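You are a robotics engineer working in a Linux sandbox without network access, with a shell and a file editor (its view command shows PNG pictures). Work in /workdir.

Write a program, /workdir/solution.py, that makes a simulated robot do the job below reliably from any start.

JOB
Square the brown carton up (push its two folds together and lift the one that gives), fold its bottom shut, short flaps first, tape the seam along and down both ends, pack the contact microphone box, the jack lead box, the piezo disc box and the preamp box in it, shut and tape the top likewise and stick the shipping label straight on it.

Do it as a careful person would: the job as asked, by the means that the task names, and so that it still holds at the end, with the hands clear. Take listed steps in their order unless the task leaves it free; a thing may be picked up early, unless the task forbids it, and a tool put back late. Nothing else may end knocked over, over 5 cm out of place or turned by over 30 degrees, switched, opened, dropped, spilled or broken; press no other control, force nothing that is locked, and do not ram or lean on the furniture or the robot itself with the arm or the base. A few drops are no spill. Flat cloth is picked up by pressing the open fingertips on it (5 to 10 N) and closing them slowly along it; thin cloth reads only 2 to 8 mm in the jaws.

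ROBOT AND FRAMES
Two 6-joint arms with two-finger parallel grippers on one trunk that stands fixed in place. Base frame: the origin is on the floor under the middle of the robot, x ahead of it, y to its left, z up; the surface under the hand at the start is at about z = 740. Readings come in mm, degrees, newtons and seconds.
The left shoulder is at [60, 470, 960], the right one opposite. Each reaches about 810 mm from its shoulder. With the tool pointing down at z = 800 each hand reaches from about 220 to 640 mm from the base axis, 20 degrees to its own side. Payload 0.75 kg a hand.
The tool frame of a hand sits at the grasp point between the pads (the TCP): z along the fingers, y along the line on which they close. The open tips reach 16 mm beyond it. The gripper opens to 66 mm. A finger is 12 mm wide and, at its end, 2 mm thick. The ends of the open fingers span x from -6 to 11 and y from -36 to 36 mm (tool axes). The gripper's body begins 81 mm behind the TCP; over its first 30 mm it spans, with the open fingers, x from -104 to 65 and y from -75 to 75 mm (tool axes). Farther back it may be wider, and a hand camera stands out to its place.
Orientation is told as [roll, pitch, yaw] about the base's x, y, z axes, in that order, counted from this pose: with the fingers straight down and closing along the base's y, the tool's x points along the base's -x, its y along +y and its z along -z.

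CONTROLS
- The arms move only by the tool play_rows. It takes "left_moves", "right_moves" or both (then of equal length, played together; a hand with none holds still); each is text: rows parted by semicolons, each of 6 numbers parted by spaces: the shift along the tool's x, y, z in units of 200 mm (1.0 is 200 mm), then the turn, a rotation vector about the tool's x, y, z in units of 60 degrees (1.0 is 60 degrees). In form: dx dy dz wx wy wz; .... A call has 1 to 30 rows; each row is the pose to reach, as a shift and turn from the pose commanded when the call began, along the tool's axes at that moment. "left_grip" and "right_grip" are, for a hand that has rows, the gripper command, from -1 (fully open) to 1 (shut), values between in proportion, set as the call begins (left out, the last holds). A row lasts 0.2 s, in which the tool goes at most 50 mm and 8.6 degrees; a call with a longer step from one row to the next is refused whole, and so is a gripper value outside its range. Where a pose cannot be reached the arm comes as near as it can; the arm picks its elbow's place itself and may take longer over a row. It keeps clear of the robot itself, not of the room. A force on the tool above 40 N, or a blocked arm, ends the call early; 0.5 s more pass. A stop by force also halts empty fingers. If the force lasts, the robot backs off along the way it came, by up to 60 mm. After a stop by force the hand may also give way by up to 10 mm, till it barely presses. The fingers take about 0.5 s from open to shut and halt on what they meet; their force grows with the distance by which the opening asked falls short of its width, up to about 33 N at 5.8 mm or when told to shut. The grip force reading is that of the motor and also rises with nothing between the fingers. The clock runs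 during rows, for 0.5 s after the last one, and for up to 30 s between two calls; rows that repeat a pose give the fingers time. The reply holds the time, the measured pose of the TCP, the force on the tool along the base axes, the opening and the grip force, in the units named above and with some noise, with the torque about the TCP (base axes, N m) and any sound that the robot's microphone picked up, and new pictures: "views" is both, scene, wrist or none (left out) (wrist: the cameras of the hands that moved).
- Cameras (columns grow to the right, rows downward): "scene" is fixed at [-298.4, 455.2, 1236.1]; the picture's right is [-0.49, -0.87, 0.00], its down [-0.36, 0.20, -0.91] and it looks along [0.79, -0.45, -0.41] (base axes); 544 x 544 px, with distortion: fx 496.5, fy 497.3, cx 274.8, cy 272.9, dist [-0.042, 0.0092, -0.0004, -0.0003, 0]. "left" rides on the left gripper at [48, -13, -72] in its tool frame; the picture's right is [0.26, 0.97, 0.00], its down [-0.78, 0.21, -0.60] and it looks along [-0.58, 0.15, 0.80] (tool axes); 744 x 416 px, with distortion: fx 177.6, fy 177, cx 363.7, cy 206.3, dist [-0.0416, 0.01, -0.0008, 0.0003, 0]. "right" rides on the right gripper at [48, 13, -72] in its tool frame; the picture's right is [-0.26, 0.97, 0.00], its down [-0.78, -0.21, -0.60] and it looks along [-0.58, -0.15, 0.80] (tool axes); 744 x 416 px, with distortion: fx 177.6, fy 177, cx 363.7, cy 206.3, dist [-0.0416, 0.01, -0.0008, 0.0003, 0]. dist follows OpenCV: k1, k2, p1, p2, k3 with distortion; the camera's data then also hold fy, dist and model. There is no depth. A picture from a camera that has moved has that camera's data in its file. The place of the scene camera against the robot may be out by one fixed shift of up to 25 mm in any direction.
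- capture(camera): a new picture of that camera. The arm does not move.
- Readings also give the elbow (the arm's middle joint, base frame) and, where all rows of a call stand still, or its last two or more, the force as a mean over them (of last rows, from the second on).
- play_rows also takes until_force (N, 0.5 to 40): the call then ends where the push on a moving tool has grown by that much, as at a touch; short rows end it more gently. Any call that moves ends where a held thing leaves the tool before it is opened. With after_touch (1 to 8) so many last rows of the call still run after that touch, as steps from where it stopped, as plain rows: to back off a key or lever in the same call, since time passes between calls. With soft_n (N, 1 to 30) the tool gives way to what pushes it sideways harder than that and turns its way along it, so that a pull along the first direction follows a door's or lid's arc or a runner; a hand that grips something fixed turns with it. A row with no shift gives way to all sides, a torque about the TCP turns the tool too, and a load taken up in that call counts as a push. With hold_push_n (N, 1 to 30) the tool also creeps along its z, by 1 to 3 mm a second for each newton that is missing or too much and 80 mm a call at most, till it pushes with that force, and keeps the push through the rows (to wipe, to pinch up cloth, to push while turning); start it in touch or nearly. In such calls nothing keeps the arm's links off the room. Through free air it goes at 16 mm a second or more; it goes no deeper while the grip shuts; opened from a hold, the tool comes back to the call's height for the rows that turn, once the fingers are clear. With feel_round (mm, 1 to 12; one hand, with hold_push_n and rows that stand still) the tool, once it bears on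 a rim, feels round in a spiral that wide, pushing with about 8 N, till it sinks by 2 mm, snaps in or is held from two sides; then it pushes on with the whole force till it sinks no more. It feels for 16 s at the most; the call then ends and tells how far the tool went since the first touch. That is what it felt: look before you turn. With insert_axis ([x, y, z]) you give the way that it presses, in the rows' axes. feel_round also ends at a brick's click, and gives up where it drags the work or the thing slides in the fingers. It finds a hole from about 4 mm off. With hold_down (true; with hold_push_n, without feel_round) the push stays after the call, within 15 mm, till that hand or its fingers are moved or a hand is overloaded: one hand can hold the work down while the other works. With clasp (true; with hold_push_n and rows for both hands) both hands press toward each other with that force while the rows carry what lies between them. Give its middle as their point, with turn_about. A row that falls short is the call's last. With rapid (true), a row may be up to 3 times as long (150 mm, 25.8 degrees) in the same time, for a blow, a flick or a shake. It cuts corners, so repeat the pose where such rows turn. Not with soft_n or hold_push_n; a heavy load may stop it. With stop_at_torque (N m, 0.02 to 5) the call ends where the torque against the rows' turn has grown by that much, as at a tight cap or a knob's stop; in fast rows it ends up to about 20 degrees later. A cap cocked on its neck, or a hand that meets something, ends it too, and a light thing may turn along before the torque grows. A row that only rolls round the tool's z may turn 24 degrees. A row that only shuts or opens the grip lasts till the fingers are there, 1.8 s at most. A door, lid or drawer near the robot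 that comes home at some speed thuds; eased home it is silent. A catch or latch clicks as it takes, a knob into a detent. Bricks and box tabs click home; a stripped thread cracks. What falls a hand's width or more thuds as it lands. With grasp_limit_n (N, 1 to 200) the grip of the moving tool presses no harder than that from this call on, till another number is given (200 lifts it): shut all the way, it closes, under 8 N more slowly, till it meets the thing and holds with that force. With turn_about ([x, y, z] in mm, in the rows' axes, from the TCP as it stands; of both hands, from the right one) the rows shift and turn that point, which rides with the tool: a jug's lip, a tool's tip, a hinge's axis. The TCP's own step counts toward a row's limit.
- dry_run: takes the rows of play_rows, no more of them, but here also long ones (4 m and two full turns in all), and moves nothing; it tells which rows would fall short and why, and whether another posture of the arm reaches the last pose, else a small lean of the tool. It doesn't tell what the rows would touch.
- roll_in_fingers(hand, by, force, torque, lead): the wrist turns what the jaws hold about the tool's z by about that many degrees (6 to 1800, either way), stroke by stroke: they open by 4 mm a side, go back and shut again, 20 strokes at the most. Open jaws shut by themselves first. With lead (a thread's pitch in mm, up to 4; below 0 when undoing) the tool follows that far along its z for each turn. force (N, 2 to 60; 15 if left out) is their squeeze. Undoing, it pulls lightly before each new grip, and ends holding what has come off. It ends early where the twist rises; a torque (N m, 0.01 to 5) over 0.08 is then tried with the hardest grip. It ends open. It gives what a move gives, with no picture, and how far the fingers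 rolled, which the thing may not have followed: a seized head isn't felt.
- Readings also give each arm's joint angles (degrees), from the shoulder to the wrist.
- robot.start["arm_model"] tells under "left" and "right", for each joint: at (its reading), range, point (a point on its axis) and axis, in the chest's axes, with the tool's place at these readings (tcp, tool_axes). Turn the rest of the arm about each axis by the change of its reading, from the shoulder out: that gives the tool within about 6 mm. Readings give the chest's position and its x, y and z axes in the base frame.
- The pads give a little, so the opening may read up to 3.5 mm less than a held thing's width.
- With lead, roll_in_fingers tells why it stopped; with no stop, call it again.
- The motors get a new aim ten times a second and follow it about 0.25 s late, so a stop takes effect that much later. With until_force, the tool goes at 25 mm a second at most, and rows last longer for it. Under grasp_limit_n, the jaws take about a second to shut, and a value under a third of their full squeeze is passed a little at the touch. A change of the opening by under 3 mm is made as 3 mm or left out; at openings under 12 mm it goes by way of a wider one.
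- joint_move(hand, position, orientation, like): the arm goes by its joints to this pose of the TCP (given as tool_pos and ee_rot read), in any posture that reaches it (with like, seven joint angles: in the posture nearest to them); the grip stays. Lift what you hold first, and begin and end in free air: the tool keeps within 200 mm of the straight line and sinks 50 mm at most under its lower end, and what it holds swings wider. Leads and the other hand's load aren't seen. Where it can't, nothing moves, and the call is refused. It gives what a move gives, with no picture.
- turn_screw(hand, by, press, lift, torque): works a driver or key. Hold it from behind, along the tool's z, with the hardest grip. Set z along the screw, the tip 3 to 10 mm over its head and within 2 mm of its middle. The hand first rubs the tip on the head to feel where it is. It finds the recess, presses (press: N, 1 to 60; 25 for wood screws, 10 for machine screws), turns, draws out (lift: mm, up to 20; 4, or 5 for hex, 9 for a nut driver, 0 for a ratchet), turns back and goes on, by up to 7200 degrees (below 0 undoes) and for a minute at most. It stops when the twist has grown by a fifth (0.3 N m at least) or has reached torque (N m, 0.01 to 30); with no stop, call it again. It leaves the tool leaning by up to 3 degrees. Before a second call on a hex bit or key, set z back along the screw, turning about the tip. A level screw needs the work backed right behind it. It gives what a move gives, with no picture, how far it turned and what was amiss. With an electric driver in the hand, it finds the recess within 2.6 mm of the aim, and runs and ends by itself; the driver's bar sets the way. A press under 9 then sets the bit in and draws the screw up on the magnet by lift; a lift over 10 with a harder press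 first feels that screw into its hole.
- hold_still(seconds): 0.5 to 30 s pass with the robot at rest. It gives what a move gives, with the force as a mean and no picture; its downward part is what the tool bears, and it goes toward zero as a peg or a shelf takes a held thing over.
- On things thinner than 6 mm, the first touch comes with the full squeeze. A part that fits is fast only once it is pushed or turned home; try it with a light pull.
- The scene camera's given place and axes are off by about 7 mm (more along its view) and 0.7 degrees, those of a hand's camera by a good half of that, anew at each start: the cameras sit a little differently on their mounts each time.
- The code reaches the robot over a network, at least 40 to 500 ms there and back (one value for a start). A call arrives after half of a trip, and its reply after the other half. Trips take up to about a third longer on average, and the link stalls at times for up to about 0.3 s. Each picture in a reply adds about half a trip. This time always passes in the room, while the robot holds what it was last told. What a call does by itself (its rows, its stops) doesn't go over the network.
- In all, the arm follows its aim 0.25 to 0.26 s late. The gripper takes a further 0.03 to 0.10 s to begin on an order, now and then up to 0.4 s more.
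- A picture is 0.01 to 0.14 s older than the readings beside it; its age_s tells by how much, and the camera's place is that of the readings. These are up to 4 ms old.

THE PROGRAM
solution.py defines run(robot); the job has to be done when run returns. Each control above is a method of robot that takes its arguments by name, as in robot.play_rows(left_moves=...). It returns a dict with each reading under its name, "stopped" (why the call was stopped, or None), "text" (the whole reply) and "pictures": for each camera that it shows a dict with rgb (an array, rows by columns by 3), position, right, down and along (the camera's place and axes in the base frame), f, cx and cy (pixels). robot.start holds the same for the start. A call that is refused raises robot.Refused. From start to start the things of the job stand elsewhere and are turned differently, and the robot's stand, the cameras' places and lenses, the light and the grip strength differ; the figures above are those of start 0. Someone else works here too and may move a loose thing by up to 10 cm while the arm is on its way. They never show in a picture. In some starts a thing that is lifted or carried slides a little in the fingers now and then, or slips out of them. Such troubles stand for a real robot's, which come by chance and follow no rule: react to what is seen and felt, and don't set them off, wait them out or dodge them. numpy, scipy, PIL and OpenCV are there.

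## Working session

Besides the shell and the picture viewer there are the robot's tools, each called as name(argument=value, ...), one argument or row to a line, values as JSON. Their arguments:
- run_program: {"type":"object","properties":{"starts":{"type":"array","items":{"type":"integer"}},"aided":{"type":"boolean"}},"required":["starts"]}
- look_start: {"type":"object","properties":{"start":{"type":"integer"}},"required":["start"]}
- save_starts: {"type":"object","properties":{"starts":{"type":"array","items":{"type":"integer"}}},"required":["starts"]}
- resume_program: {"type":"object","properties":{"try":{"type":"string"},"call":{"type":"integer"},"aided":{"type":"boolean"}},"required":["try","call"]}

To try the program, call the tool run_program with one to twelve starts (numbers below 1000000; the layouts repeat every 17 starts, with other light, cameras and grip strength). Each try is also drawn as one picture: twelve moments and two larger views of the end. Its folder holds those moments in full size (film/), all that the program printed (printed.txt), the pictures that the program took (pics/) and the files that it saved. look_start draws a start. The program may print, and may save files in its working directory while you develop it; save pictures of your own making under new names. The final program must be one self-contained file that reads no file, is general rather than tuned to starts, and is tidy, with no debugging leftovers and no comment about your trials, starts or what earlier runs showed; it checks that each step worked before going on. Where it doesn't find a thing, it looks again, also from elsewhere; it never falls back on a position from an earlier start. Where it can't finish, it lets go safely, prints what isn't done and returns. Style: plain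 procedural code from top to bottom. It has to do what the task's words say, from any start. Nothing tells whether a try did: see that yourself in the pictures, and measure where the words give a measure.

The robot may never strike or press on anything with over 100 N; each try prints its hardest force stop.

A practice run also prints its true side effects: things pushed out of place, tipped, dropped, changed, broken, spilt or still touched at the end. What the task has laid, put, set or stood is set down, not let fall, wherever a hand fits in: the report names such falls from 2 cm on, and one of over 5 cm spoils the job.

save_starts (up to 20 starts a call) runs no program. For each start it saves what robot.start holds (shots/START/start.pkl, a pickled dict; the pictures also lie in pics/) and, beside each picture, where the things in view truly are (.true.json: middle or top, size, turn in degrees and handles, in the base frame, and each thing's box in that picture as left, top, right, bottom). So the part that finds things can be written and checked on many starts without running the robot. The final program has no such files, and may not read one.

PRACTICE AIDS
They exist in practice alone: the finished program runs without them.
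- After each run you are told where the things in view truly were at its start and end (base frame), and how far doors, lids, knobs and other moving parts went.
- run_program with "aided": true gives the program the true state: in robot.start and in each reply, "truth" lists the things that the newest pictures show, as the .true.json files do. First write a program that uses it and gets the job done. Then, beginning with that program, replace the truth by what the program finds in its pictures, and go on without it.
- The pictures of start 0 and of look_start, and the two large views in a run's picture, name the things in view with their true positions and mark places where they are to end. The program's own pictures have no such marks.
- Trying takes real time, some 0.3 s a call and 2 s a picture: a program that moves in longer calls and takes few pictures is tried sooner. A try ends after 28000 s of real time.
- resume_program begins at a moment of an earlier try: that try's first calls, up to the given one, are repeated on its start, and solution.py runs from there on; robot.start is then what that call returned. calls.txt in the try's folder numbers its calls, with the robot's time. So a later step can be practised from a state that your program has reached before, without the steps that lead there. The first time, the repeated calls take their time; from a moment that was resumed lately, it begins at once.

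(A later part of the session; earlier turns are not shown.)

View /workdir/v/m.png

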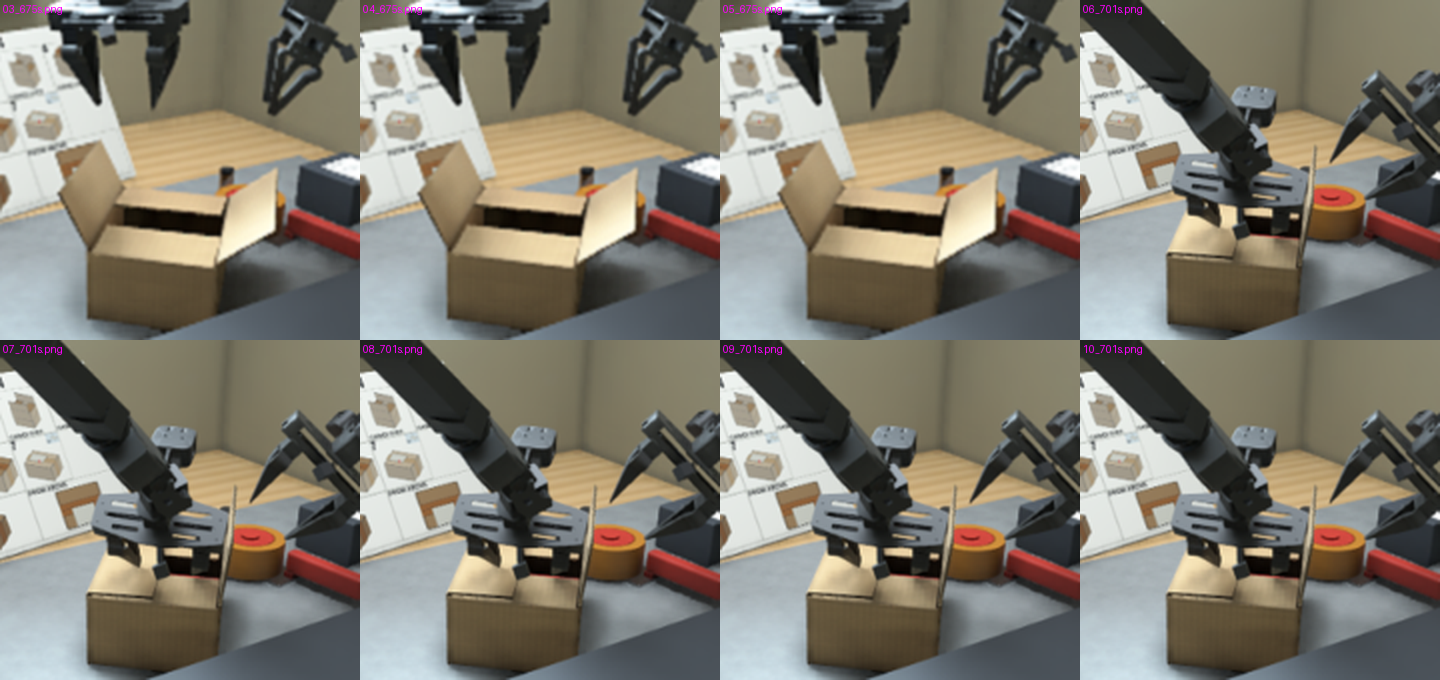

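```bash
cd /workdir && ls && wc -l src/*.py && cat mk.sh && cat l.sh
```

```text
__pycache__
dev
l.sh
mk.sh
old
pics
runs
shots
solution.py
src
start0
v
  122 src/1base.py
  239 src/2arm.py
   94 src/3shapes.py
  152 src/4route.py
  224 src/5see.py
  136 src/6find.py
  206 src/7carton.py
  109 src/8tape.py
  168 src/90pack.py
  146 src/dbg.py
 1596 total
#!/bin/bash
# dev build: ./mk.sh [extra dev files]; the numbered src files, dbg.py, then the extras
cd /workdir/src && cat [1-9]*.py dbg.py $(for f in "$@"; do echo ../dev/$f; done) > ../solution.py && python3 -m py_compile ../solution.py
#!/bin/bash
# newest log (or run $1), with the call number of each saved state
d=${1:+$(ls -d /workdir/runs/$1*/)}; d=${d:-$(ls -d /workdir/runs/*/ | tail -1)}; echo $d
python3 - $d <<'PY'
import sys,re
d=sys.argv[1]; calls=[l.split() for l in open(d+"calls.txt") if l[0].isdigit() and "capture" not in l]
for l in open(d+"log.txt"):
    m=re.match(r"== \S+ t=([\d.]+)",l)
    print(l.rstrip()[:200]+(" call %s"%min(calls,key=lambda c:abs(float(c[1])-float(m[1])))[0] if m else ""))
PY
```

```bash
cd /workdir && cat src/1base.py src/2arm.py
```

```text
"""Square up, tape, pack, shut and label the brown carton with two arms.

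Lengths are in mm, angles in degrees and forces in N, in the robot's base frame. A pose is (position, axes).
"""
import re

import cv2
import numpy as np
from scipy.spatial import ConvexHull
from scipy.spatial.transform import Rotation, Slerp

HANDS = ("left", "right")
SIDE = {"left": 1.0, "right": -1.0}
TABLE = 740.0
S = {}
WORLD = {}


class Failed(Exception):
    """A step did not work."""


# ---------------------------------------------------------------- geometry

def V(*a):
    return np.array(a, float)


EX, EY, EZ = np.eye(3)
ZERO = np.zeros(3)


def sind(a):
    return np.sin(np.radians(a))


def cosd(a):
    return np.cos(np.radians(a))


def norm(v):
    return float(np.linalg.norm(v))


def unit(v):
    return v / norm(v)


def wrap(a, period=360):
    return (a + period / 2) % period - period / 2


def heading(a):
    return V(cosd(a), sind(a), 0)


def bearing(v):
    return np.degrees(np.arctan2(v[1], v[0]))


def level(p, z=0.0):
    return V(p[0], p[1], z)


def spin(vector):
    return Rotation.from_rotvec(vector, degrees=True).as_matrix()


def about_z(a):
    c, s = cosd(a), sind(a)
    return np.array([[c, -s, 0], [s, c, 0], [0, 0, 1]])


def about_y(a):
    c, s = cosd(a), sind(a)
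    return np.array([[c, 0, s], [0, 1, 0], [-s, 0, c]])


def frame(z, x_hint):
    z = unit(z)
    x = unit(x_hint - z * (x_hint @ z))
    return np.column_stack([x, np.cross(z, x), z])


def angle_between(A, B):
    return np.degrees(np.arccos(np.clip((np.trace(A.T @ B) - 1) / 2, -1, 1)))


def shifted(pose, by):
    return pose[0] + by, pose[1]


def tip(p, R):
    """The tool pose that puts the fingertips at p."""
    return p - 16 * R[:, 2], R


def between(keys, n):
    """n even steps from each row of keys to the next."""
    keys = np.array(keys, float)
    return [a + (b - a) * t for a, b in zip(keys, keys[1:]) for t in np.arange(1, n + 1) / n]


def steps(a, b, mm, deg):
    return max(1, int(np.ceil(max(norm(b[0] - a[0]) / mm, angle_between(a[1], b[1]) / deg))))


def line(a, b, shares):
    turns = Slerp([0, 1], Rotation.from_matrix([a[1], b[1]]))(shares).as_matrix()
    return [(a[0] + (b[0] - a[0]) * t, R) for t, R in zip(shares, turns)]


def evenly(n):
    return np.arange(1, n + 1) / n


def eased(n):
    """Shares of a way of n steps, with a gentle start and end."""
    speeds = np.r_[0.4, np.ones(max(n - 1, 1)), 0.5, 0.2]
    return np.minimum(np.cumsum(speeds) / speeds.sum(), 1)


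# ---------------------------------------------------------------- the arms

UPPER, FORE, HAND, BEND = 305.9, 300.0, 199.8, 11.31
LIMITS = np.array([[-170, 170], [-100, 68], [18, 174], [-170, 170], [-101, 122], [-169, 169]])
FRICTION = V(0.15, 0.34, 0.35, 0.17, 0.08, 0.18)
FRICTION_PER_NM = V(0, 0.06, 0, 0, 0.65, 0)
SAG_PER_NM = V(0, 0.168, 0.11, 0.62, 0.3, 0)
STIFFNESS = V(1.25, 4.0, 3.4, 1.3, 1.0, 0.3)
DOWNWARD = np.diag([-1.0, 1.0, -1.0])


def shoulder(h):
    return V(60, 470 * SIDE[h], 960)


def chain(h, q):
    """Elbow, wrist, TCP and tool axes for six joint angles."""
    s = -SIDE[h]
    A = about_z(s * q[0])
    elbow = shoulder(h) + UPPER * A @ V(sind(q[1] + BEND), 0, cosd(q[1] + BEND))
    B = A @ about_y(q[1] + q[2])
    wrist = elbow + FORE * B[:, 2]
    R = B @ about_z(s * q[3]) @ about_y(q[4]) @ about_z(s * q[5])
    return elbow, wrist, wrist + HAND * R[:, 2], R


def fk(h, q):
    return chain(h, q)[2:]


def allowed(h, q):
    motors = q - S["offset"][h]
    return bool(np.all(motors > LIMITS[:, 0]) and np.all(motors < LIMITS[:, 1]))


def branches(h, pose):
    """The joint angles for a pose with the wrist bent either way; none if it is out of reach."""
    p, R = pose
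    w, s = p - HAND * R[:, 2] - shoulder(h), -SIDE[h]
    c = (w @ w - UPPER ** 2 - FORE ** 2) / (2 * UPPER * FORE)
    if abs(c) > 1:
        return []
    e = np.degrees(np.arccos(c))
    a = bearing((w[2], norm(w[:2]))) - bearing((UPPER + FORE * c, FORE * sind(e)))
    M = (about_z(bearing(w)) @ about_y(a + e)).T @ R
    q = V(s * bearing(w), a - BEND, e + BEND, s * bearing(M[:, 2]),
          np.degrees(np.arccos(np.clip(M[2, 2], -1, 1))), s * bearing((-M[2, 0], M[2, 1])))
    return [q, wrap(q * V(1, 1, 1, 1, -1, 1) + V(0, 0, 0, 180, 0, 180))]


def ik(h, pose, near):
    """The allowed joint angles for a pose that lie next to `near`, or None."""
    q = min((near + wrap(b - near) for b in branches(h, pose)), key=lambda b: np.abs(b - near).sum(), default=None)
    return q if q is not None and allowed(h, q) else None


def follow(h, path, q):
    """Joint angles along a path of poses, from q on; None if the arm cannot follow it."""
    plan = []
    for pose in path:
        q = ik(h, pose, q)
        if q is None:
            return None
        plan.append(q)
    return plan


def trace(h, poses):
    """Joint angles along straight moves through the poses, in the handiest posture that serves them all, or None."""
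    path = poses[:1] + [pose for a, b in zip(poses, poses[1:]) for pose in line(a, b, evenly(steps(a, b, 25, 8)))]
    plans = filter(None, [follow(h, path, q) for q in branches(h, poses[0])])
    return min(plans, key=lambda plan: np.abs(plan[0] - S["q"][h]).sum() + 2 * abs(plan[0][3]), default=None)


def posture(h, poses):
    return (trace(h, poses) or [None])[0]


def lead(h, q):
    """By how much the command has to run ahead of the soft joints, for friction, weight, load and push."""
    def work(angles):
        elbow, wrist, p, R = chain(h, angles)
        weight = 9.1 * elbow[2] + 11 * wrist[2] + 7.4 * R[2] @ V(-12, 0, 85)
        load, middle = S["load"][h]
        return V(weight, load * (p + R @ middle)[2] + S["push"][h] @ (p + R @ S["contact"][h]))

    own, outer = (np.array([work(q + d) for d in np.eye(6) * 0.01]) - work(q)).T / 1000 / np.radians(0.01)
    friction = FRICTION + FRICTION_PER_NM * np.abs(own)
    return friction * S["way"][h] + SAG_PER_NM * own + outer / STIFFNESS + S["trim"][h]


def motors(h):
    return np.array(S["last"][h + "_joint angles"], float)[[0, 1, 3, 4, 5, 6]]


def reading(h):
    turns = Rotation.from_euler("xyz", S["last"][h + "_ee_rot"], degrees=True)
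    return np.array(S["last"][h + "_tool_pos"], float), turns.as_matrix() @ DOWNWARD


def where(h):
    """The tool's pose, corrected by the calibrated joint offsets."""
    return fk(h, motors(h) + S["offset"][h])


def aim(h):
    return fk(h, S["q"][h])


def opening(h):
    return S["last"][h + "_grip_width"]


def resync(h):
    """Take the measured pose as the commanded one, as the robot does after a stop."""
    S["command"][h], S["q"][h] = reading(h), motors(h) + S["offset"][h]
    S["way"][h], S["trim"][h], S["push"][h] = np.zeros(6), np.zeros(6), ZERO
    S["anchored"][h] = False


def anchor(h):
    """In free air: command the pose outright, so that the relative rows start from a known one."""
    resync(h)
    try:
        S["last"] = S["robot"].joint_move(hand=h, position=list(S["last"][h + "_tool_pos"]),
                                          orientation=list(S["last"][h + "_ee_rot"]),
                                          like=list(S["last"][h + "_joint angles"]))
        S["anchored"][h] = True
    except S["robot"].Refused:
        pass


def begin(robot):
    S.clear()
    WORLD.clear()
    S.update(robot=robot, last=robot.start, heard="", command={}, q={}, way={}, trim={}, push={}, anchored={},
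             seat={}, cast={}, props=[], contact={}, load={}, held={}, grasp={},
             offset={h: np.zeros(6) for h in HANDS}, mount={c: np.zeros(6) for c in HANDS + ("scene",)})
    for h in HANDS:
        empty(h)
        resync(h)


def drive(plans, grips=None, push=None, pace=48, **options):
    """Play plans of joint angles (equal in length), with friction, load and the pushes wanted at each step fed forward.

    A stretched arm goes slowly, since its friction then reads as a great force. Tells whether the plans ran to their end.
    """
    poses, parts = {h: [S["command"][h]] for h in plans}, 1
    for h, plan in plans.items():
        angles = np.array([S["q"][h], *plan])
        for q, forces in zip(plan, push or [S["push"]] * len(plan)):
            S["way"][h] = np.clip(S["way"][h] + (q - S["q"][h]) / 0.15, -1, 1)
            S["q"][h], S["push"][h] = q, forces[h]
            poses[h].append(fk(h, q - S["offset"][h] + lead(h, q)))
        slow = np.abs(np.diff(angles[:, 1:3], axis=0)).max(axis=1) / np.interp(angles[1:, 2], (52, 100), (1, 8.1))
        parts = np.maximum(parts, np.maximum(np.ceil(slow), [steps(a, b, pace, 8.3) for a, b in zip(poses[h], poses[h][1:])])).astype(int)
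    rows = {h: [row for a, b, n in zip(path, path[1:], parts) for row in line(a, b, evenly(n))]
            for h, path in poses.items()}
    options.update({h + "_grip": float(np.clip(1 - width / 33, -1, 1)) for h, width in (grips or {}).items()})
    return send(rows, options)


def send(rows, options):
    """Send the commanded poses in calls of up to 30 rows, and go on where a flap's sliding off a pad has ended a call."""
    count = len(next(iter(rows.values())))
    for part in np.array_split(np.arange(count), np.ceil(count / 30)):
        for h in rows:
            p0, R0 = S["command"][h]
            moves = [np.r_[R0.T @ (p - p0) / 200, Rotation.from_matrix(R0.T @ R).as_rotvec(degrees=True) / 60]
                     for p, R in rows[h][part[0]:part[-1] + 1]]
            options[h + "_moves"] = ";".join(" ".join("%.5f" % v for v in move) for move in moves)
            S["command"][h] = rows[h][part[-1]]
        reply = S["last"] = S["robot"].play_rows(**options)
        S["heard"] += " ".join(text for text in reply["text"].splitlines() if text.startswith("heard"))
        after_call(rows)  #dbg
        slid = re.search(r"row (\d+) \((\w+) hand\): the held thing left", reply["text"])
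        if slid and not len(S["held"][slid[2]]):
            at = part[int(slid[1]) - 1]
            S["command"].update({h: reading(h) for h in rows})
            n = max(steps(reading(h), rows[h][at], 15, 4) for h in rows)
            return send({h: line(reading(h), rows[h][at], evenly(n)) + rows[h][at + 1:] for h in rows}, options)
        if reply["stopped"] or "measured one" in reply["text"]:
            for h in rows:
                resync(h)
            return False
    return True


def play(paths, grips=None, **options):
    """Run paths of tool poses, equal in length."""
    plans = {h: follow(h, path, S["q"][h]) for h, path in paths.items()}
    for h, plan in plans.items():
        if plan is None:
            raise Failed("the %s arm cannot reach %s" % (h, np.round(paths[h][-1][0])))
    return drive(plans, grips, pace=30, **options)


def go(goals, mm=20, grips=None, **options):
    """Straight moves of one or both hands, by about so many mm a row."""
    shares = eased(max(steps(aim(h), goal, mm, 6) for h, goal in goals.items()))
    return play({h: line(aim(h), goal, shares) for h, goal in goals.items()}, grips, **options)


def stay(hands, rows=3, grips=None, **options):
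    return drive({h: [S["q"][h]] * rows for h in hands}, grips, **options)


def grip(hands, width, rows=3, **options):
    return stay(hands, rows, {h: width for h in hands}, **options)


def settle(hands, within=1.5):
    """In free air: trim the commands till the tools stand where they were aimed."""
    for _ in range(3):
        off = [h for h in hands if norm(where(h)[0] - aim(h)[0]) > within]
        if not off:
            break
        for h in off:
            error = np.clip(S["q"][h] - S["offset"][h] - motors(h), -2, 2)
            S["trim"][h] = S["trim"][h] + 0.8 * error
            S["way"][h] = np.where(error * S["way"][h] < -0.15, 0, S["way"][h])
        stay(off, 2)


def correct(h, normal):
    """In contact: trim the command by the error that is left, but for its part along the normal."""
    p, R = aim(h)
    q = ik(h, (p + normal * (normal @ (touch_point(h) - p - R @ S["contact"][h])), R), S["q"][h])
    if q is not None:
        S["trim"][h] = S["trim"][h] + 0.7 * np.clip(q - S["offset"][h] - motors(h), -3, 3)


def touch_point(h):
    """Where the fingertips are, or the working end of what they hold."""
    p, R = where(h)
    return p + R @ S["contact"][h]
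```

```bash
cd /workdir && cat src/3shapes.py src/4route.py
```

```text
# ---------------------------------------------------------------- shapes of things

def solid(corners):
    """A convex body: its faces' planes, which of them are broad enough to show, and points along its edges."""
    corners = np.array(corners, float)
    hull, marks = ConvexHull(corners), []
    faces, numbers = np.unique(hull.equations.round(5), axis=0, return_inverse=True)
    for a, triangle, neighbours in zip(numbers.ravel(), hull.simplices, hull.neighbors):
        for k, b in enumerate(numbers.ravel()[neighbours]):
            start, end = corners[np.delete(triangle, k)]
            if a < b and norm(end - start) > 5:
                shares = np.linspace(0, 1, 2 * int(norm(end - start) // 9 + 1) + 1)[1::2]
                marks += [(start + t * (end - start), unit(end - start), (a, b)) for t in shares]
    points, ways, pairs = map(np.array, zip(*marks))
    depths = np.ptp(corners @ faces[:, :3].T, axis=0)
    return dict(normals=faces[:, :3], reach=-faces[:, 3], broad=(depths < 4) | (depths.min() > 4),
                points=points, ways=ways, faces=pairs)


def block(x, y, z):
    return solid([(a * x, b * y, c * z) for a in (-0.5, 0.5) for b in (-0.5, 0.5) for c in (-0.5, 0.5)])


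def drum(radius, height):
    return solid([radius * heading(a) + b * height * EZ for a in range(0, 360, 15) for b in (-0.5, 0.5)])


LONG, SHORT, DEEP, FLAP, CARD = 210.0, 150.0, 96.0, 76.0, 3.5
WALLS = (block(LONG, CARD, DEEP), block(SHORT, CARD, DEEP - 8))
FLAPS = (block(LONG - 4, CARD, FLAP), block(SHORT - 4, CARD, FLAP))
BOXES = {"contact microphone box": (78, 52, 36), "jack lead box": (84, 50, 32),
         "piezo disc box": (62, 48, 28), "preamp box": (66, 46, 34)}
BOX_SHAPES = {name: block(*size) for name, size in BOXES.items()}
ROLL, HANDLE, ROLLER = drum(54.5, 48), block(128, 22, 30), V(186.5, -33, 0)
LABEL = block(114, 76, 0.2)
LEAFLET = solid([(x, y, z) for x, z in ((235, 0), (400, 270), (560, 270), (560, 0)) for y in (-250, 230)])
FINGER = [solid([(x, y, z) for xs, ys, z in ends for x in xs for y in ys]) for ends in (
    (((-2, 9), (0, 2), 16), ((-20, 20), (3, 22), -35)), (((-20, 26), (3, 26), -40), ((-24, 34), (4, 28), -66)))]


def finger_parts(pose, width):
    p, R = pose
    return [(shape, p + s * width / 2 * R[:, 1], R * V(1, s, 1)) for s in (-1, 1) for shape in FINGER]


def carton_parts(c):
    """The carton's panels. Its sides count back, left, front, right; flaps are shut at 90 and open at 0."""
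    R = about_z(c["phi"]) @ spin(EX * (c["tilt"] - 90))
    z = c["z"] if c["tilt"] else TABLE + CARD + SHORT / 2 * sind(c["theta"])
    middle, a, b = V(c["x"], c["y"], z), LONG / 2 * EX, SHORT / 2 * heading(c["theta"])
    parts = []
    for i, (to_wall, along) in enumerate(((-b, a), (a, b), (b, -a), (-a, -b))):
        along = unit(along)
        out = np.cross(along, EZ)
        wall = to_wall + CARD / 2 * out
        parts.append((WALLS[i % 2], middle + R @ wall, R @ np.column_stack([along, -out, EZ])))
        for up, angle in ((EZ, c["upper%d" % i]), (-EZ, c["lower"] + c["sway"] * (1, 0, -1, 0)[i])):
            way = up * cosd(angle) - out * sind(angle)
            hinge = wall + up * (DEEP / 2 - 4 * (i % 2))
            parts.append((FLAPS[i % 2], middle + R @ (hinge + FLAP / 2 * way),
                          R @ np.column_stack([along, np.cross(way, along), way])))
    return parts


def pose_of(thing):
    p, R = thing.get("base", (ZERO, np.eye(3)))
    return p + R @ V(thing["x"], thing["y"], thing["z"]), R @ about_z(thing["phi"]) @ spin(V(thing["roll"], thing["pitch"], 0))


def parts_of(name, thing):
    """The solids that make up a thing, each as (shape, position, axes)."""
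    if name == "carton":
        return carton_parts(thing)
    p, R = pose_of(thing)
    if name == "gun":
        return [(ROLL, p + R @ V(81, 27, 0), R), (HANDLE, p + R @ V(-44, 0, 0), R)]
    return [(LABEL if name == "label" else BOX_SHAPES[name], p, R)]


def planes(parts):
    """The faces of all the parts as normals and offsets, and where each part's faces begin."""
    normals = [shape["normals"] @ R.T for shape, p, R in parts]
    offsets = [shape["reach"] + n @ p for (shape, p, R), n in zip(parts, normals)]
    return np.vstack(normals), np.concatenate(offsets), np.cumsum([0] + [len(n) for n in normals[:-1]])


def edge_points(parts):
    return np.vstack([p + shape["points"] @ R.T for shape, p, R in parts])


def distance_between(ours, theirs):
    return min(gaps(np.c_[edge_points(a), edge_points(a)[:, 0] * 0], planes(b)).min() for a, b in ((ours, theirs), (theirs, ours)))


# ---------------------------------------------------------------- moves through free air

FINGER_BALLS = V((3, 2, 12, 6), (2, 6, -2, 9), (0, 11, -20, 14), (-6, 15, -48, 16), (18, 15, -52, 16), (2, 14, -70, 18))
HAND_BALLS = V(*[(0, y, -96, 26) for y in (-56, -28, 0, 28, 56)], (-83, 0, -104, 32), (-45, 0, -110, 20),
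               (30, 0, -100, 20), (0, 0, -135, 38), (0, 0, -170, 36), (0, 0, -200, 40))
FIXTURES = [(block(3000, 3000, 100), V(0, 0, TABLE - 50), np.eye(3)), (block(550, 1400, 200), V(-100, 0, 738), np.eye(3)),
            (drum(85, 250), V(60, 470, 920), np.eye(3)), (drum(85, 250), V(60, -470, 920), np.eye(3))]
CLEARANCE = 18


def camera_place(h):
    return V(48, -13 * SIDE[h], -72)


def balls(h, q, width=None):
    """Balls (x, y, z, radius) that cover a hand, what it holds and its arm."""
    elbow, wrist, p, R = chain(h, q)
    finger = FINGER_BALLS + V(0, (opening(h) if width is None else width) / 2, 0, 0)
    hand = np.vstack([finger, finger * V(1, -1, 1, 1), HAND_BALLS, np.r_[camera_place(h), 22], S["held"][h]])
    arm = between([wrist, elbow, shoulder(h)], 6)[:8]
    return np.vstack([np.c_[p + hand[:, :3] @ R.T, hand[:, 3]], np.c_[arm, np.full(len(arm), 42)]])


def obstacles(props=True):
    parts = FIXTURES + S["props"] * props
    return planes(parts + [part for name in WORLD for part in parts_of(name, WORLD[name])])


def gaps(ours, solids):
    """The distance from a set of balls to each of the solids."""
    normals, offsets, firsts = solids
    return (np.maximum.reduceat(ours[:, :3] @ normals.T - offsets, firsts, axis=1) - ours[:, 3:]).min(axis=0)


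def apart(ours, theirs):
    return (np.linalg.norm(ours[:, None, :3] - theirs[:, :3], axis=2) - ours[:, 3:] - theirs[:, 3]).min()


def other(h):
    return HANDS[h == "left"]


def joint_steps(h, a, b):
    poses = [fk(h, a + (b - a) * t) for t in np.linspace(0, 1, 9)]
    pace = 0.7 if len(S["held"][h]) else 1
    return int(max(np.abs(b - a).max() / 8, *(steps(u, v, 36 / 8, 7 / 8) for u, v in zip(poses, poses[1:]))) / pace) + 1


def route(h, goal, width, beside):
    """Joint angles along a free way to the goal, while the other arm stands at `beside`; None if there is none."""
    solids, theirs, start = obstacles(), balls(other(h), beside), S["q"][h]

    def room(q):
        ours = balls(h, q, width)
        return np.r_[gaps(ours, solids), apart(ours, theirs) - 10]

    if room(goal)[-1] < 0:
        return None
    need = np.minimum(np.minimum(room(start), room(goal)), CLEARANCE) - 2
    chance = np.random.default_rng(0)
    for attempt in range(400):
        stops = [start, goal]
        if attempt:
            size = 30 + min(attempt, 200)
            stops[1:1] = [ik(h, shifted(fk(h, q), size * (0.6 * chance.normal(size=3) + V(-0.2, 0.3 * SIDE[h], 1))), q) for q in stops]
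            if any(q is None or q[2] < min(start[2], goal[2], 45) for q in stops):
                continue
            stops[1:3] = [q + chance.normal(size=6) * attempt / 12 for q in stops[1:3]]
        plan = [a + (b - a) * t for a, b in zip(stops, stops[1:]) for t in eased(joint_steps(h, a, b))]
        if all(allowed(h, q) and np.all(room(q) >= need) for q in plan):
            return plan
    return None


def schedule(goals, widths):
    """Plans that bring the arms to their goals, together or else one after the other; None if there are none."""
    if len(goals) == 2:
        plans = {h: route(h, goals[h], widths[h], goals[other(h)]) for h in HANDS}
        if all(plans.values()):
            n = max(map(len, plans.values()))
            plans = {h: [S["q"][h]] + plan + plan[-1:] * (n - len(plan)) for h, plan in plans.items()}
            room = [apart(*(balls(h, plans[h][i], widths[h]) for h in HANDS)) for i in range(n + 1)]
            if min(room) >= min(room[0], room[-1], 2 * CLEARANCE) - 2:
                return [{h: plan[1:] for h, plan in plans.items()}]
    for order in (list(goals), list(goals)[::-1]):
        besides = (S["q"][other(order[0])], goals[order[0]])
        turns = [{h: route(h, goals[h], widths[h], beside)} for h, beside in zip(order, besides)]
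        if all(plan for plans in turns for plan in plans.values()):
            return turns
    return None


def swing(goals, grips=None):
    """Take one or both arms through free air to the given joint angles."""
    grips = grips or {}
    if any(q is None for q in goals.values()):
        raise Failed("an arm has no posture for the next step")
    widths = {h: max(opening(h), grips.get(h, 0)) for h in HANDS}
    for attempt in range(3):
        for h in goals:
            if not S["anchored"][h]:
                anchor(h)
            S["trim"][h], S["push"][h] = np.zeros(6), ZERO
        turns = schedule(goals, widths)
        for h in HANDS:
            if turns is None and len(goals) == 2:
                for plans in schedule({h: parked(h)}, widths) or []:
                    drive(plans)
                turns = schedule(goals, widths)
        if turns is None:
            raise Failed("there is no free way for the arms")
        if all(drive(plans, {h: grips[h] for h in plans if h in grips}) for plans in turns):
            return
    raise Failed("an arm is stopped on its way")


def reach(paths, grips=None):
    """Swing to the first pose of each path, in a posture that serves the whole path."""
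    swing({h: posture(h, path) for h, path in paths.items()}, grips)


def viewpoint(h, beside, target, distance, azimuth=0, elevation=70, roll=0):
    """Joint angles for a look at the target, from as near the wanted direction as the arm can get.

    The azimuth counts from the arm's shoulder toward the far side of the table. The other arm stands at `beside`.
    """
    home, solids, theirs = bearing(shoulder(h) - target), obstacles(), balls(other(h), beside, 66)
    for lower, share, more in ((a, b, c) for b in (1, 0.5, 0) for c in (0, 50, 100) for a in range(0, 36, 5)):
        up = elevation - lower
        away = heading(home - SIDE[h] * azimuth * share) * cosd(up) + EZ * sind(up)
        R = frame(-away, heading(home) - 0.5 * EZ) @ about_z(roll * SIDE[h] * share) @ frame(V(-0.22, 0.06 * SIDE[h], 1), EX).T
        q = posture(h, [(target + (distance + more) * away - R @ camera_place(h), R)])
        if q is not None and q[2] > 35:
            ours = balls(h, q, 66)
            if gaps(ours, solids).min() > CLEARANCE and apart(ours, theirs) > 50:
                return q
    return None


def turn_to(views):
    """Bring the hands' cameras to their views, each given by the arguments of viewpoint."""
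    goals = {}
    for h, view in views.items():
        q = viewpoint(h, goals.get(other(h), parked(other(h)) if other(h) in views else S["q"][other(h)]), *view)
        goals[h] = parked(h) if q is None else q
    swing(goals)


def parked(h):
    return branches(h, (V(340, 330 * SIDE[h], 1000), frame(-EZ, -EX)))[0]
```

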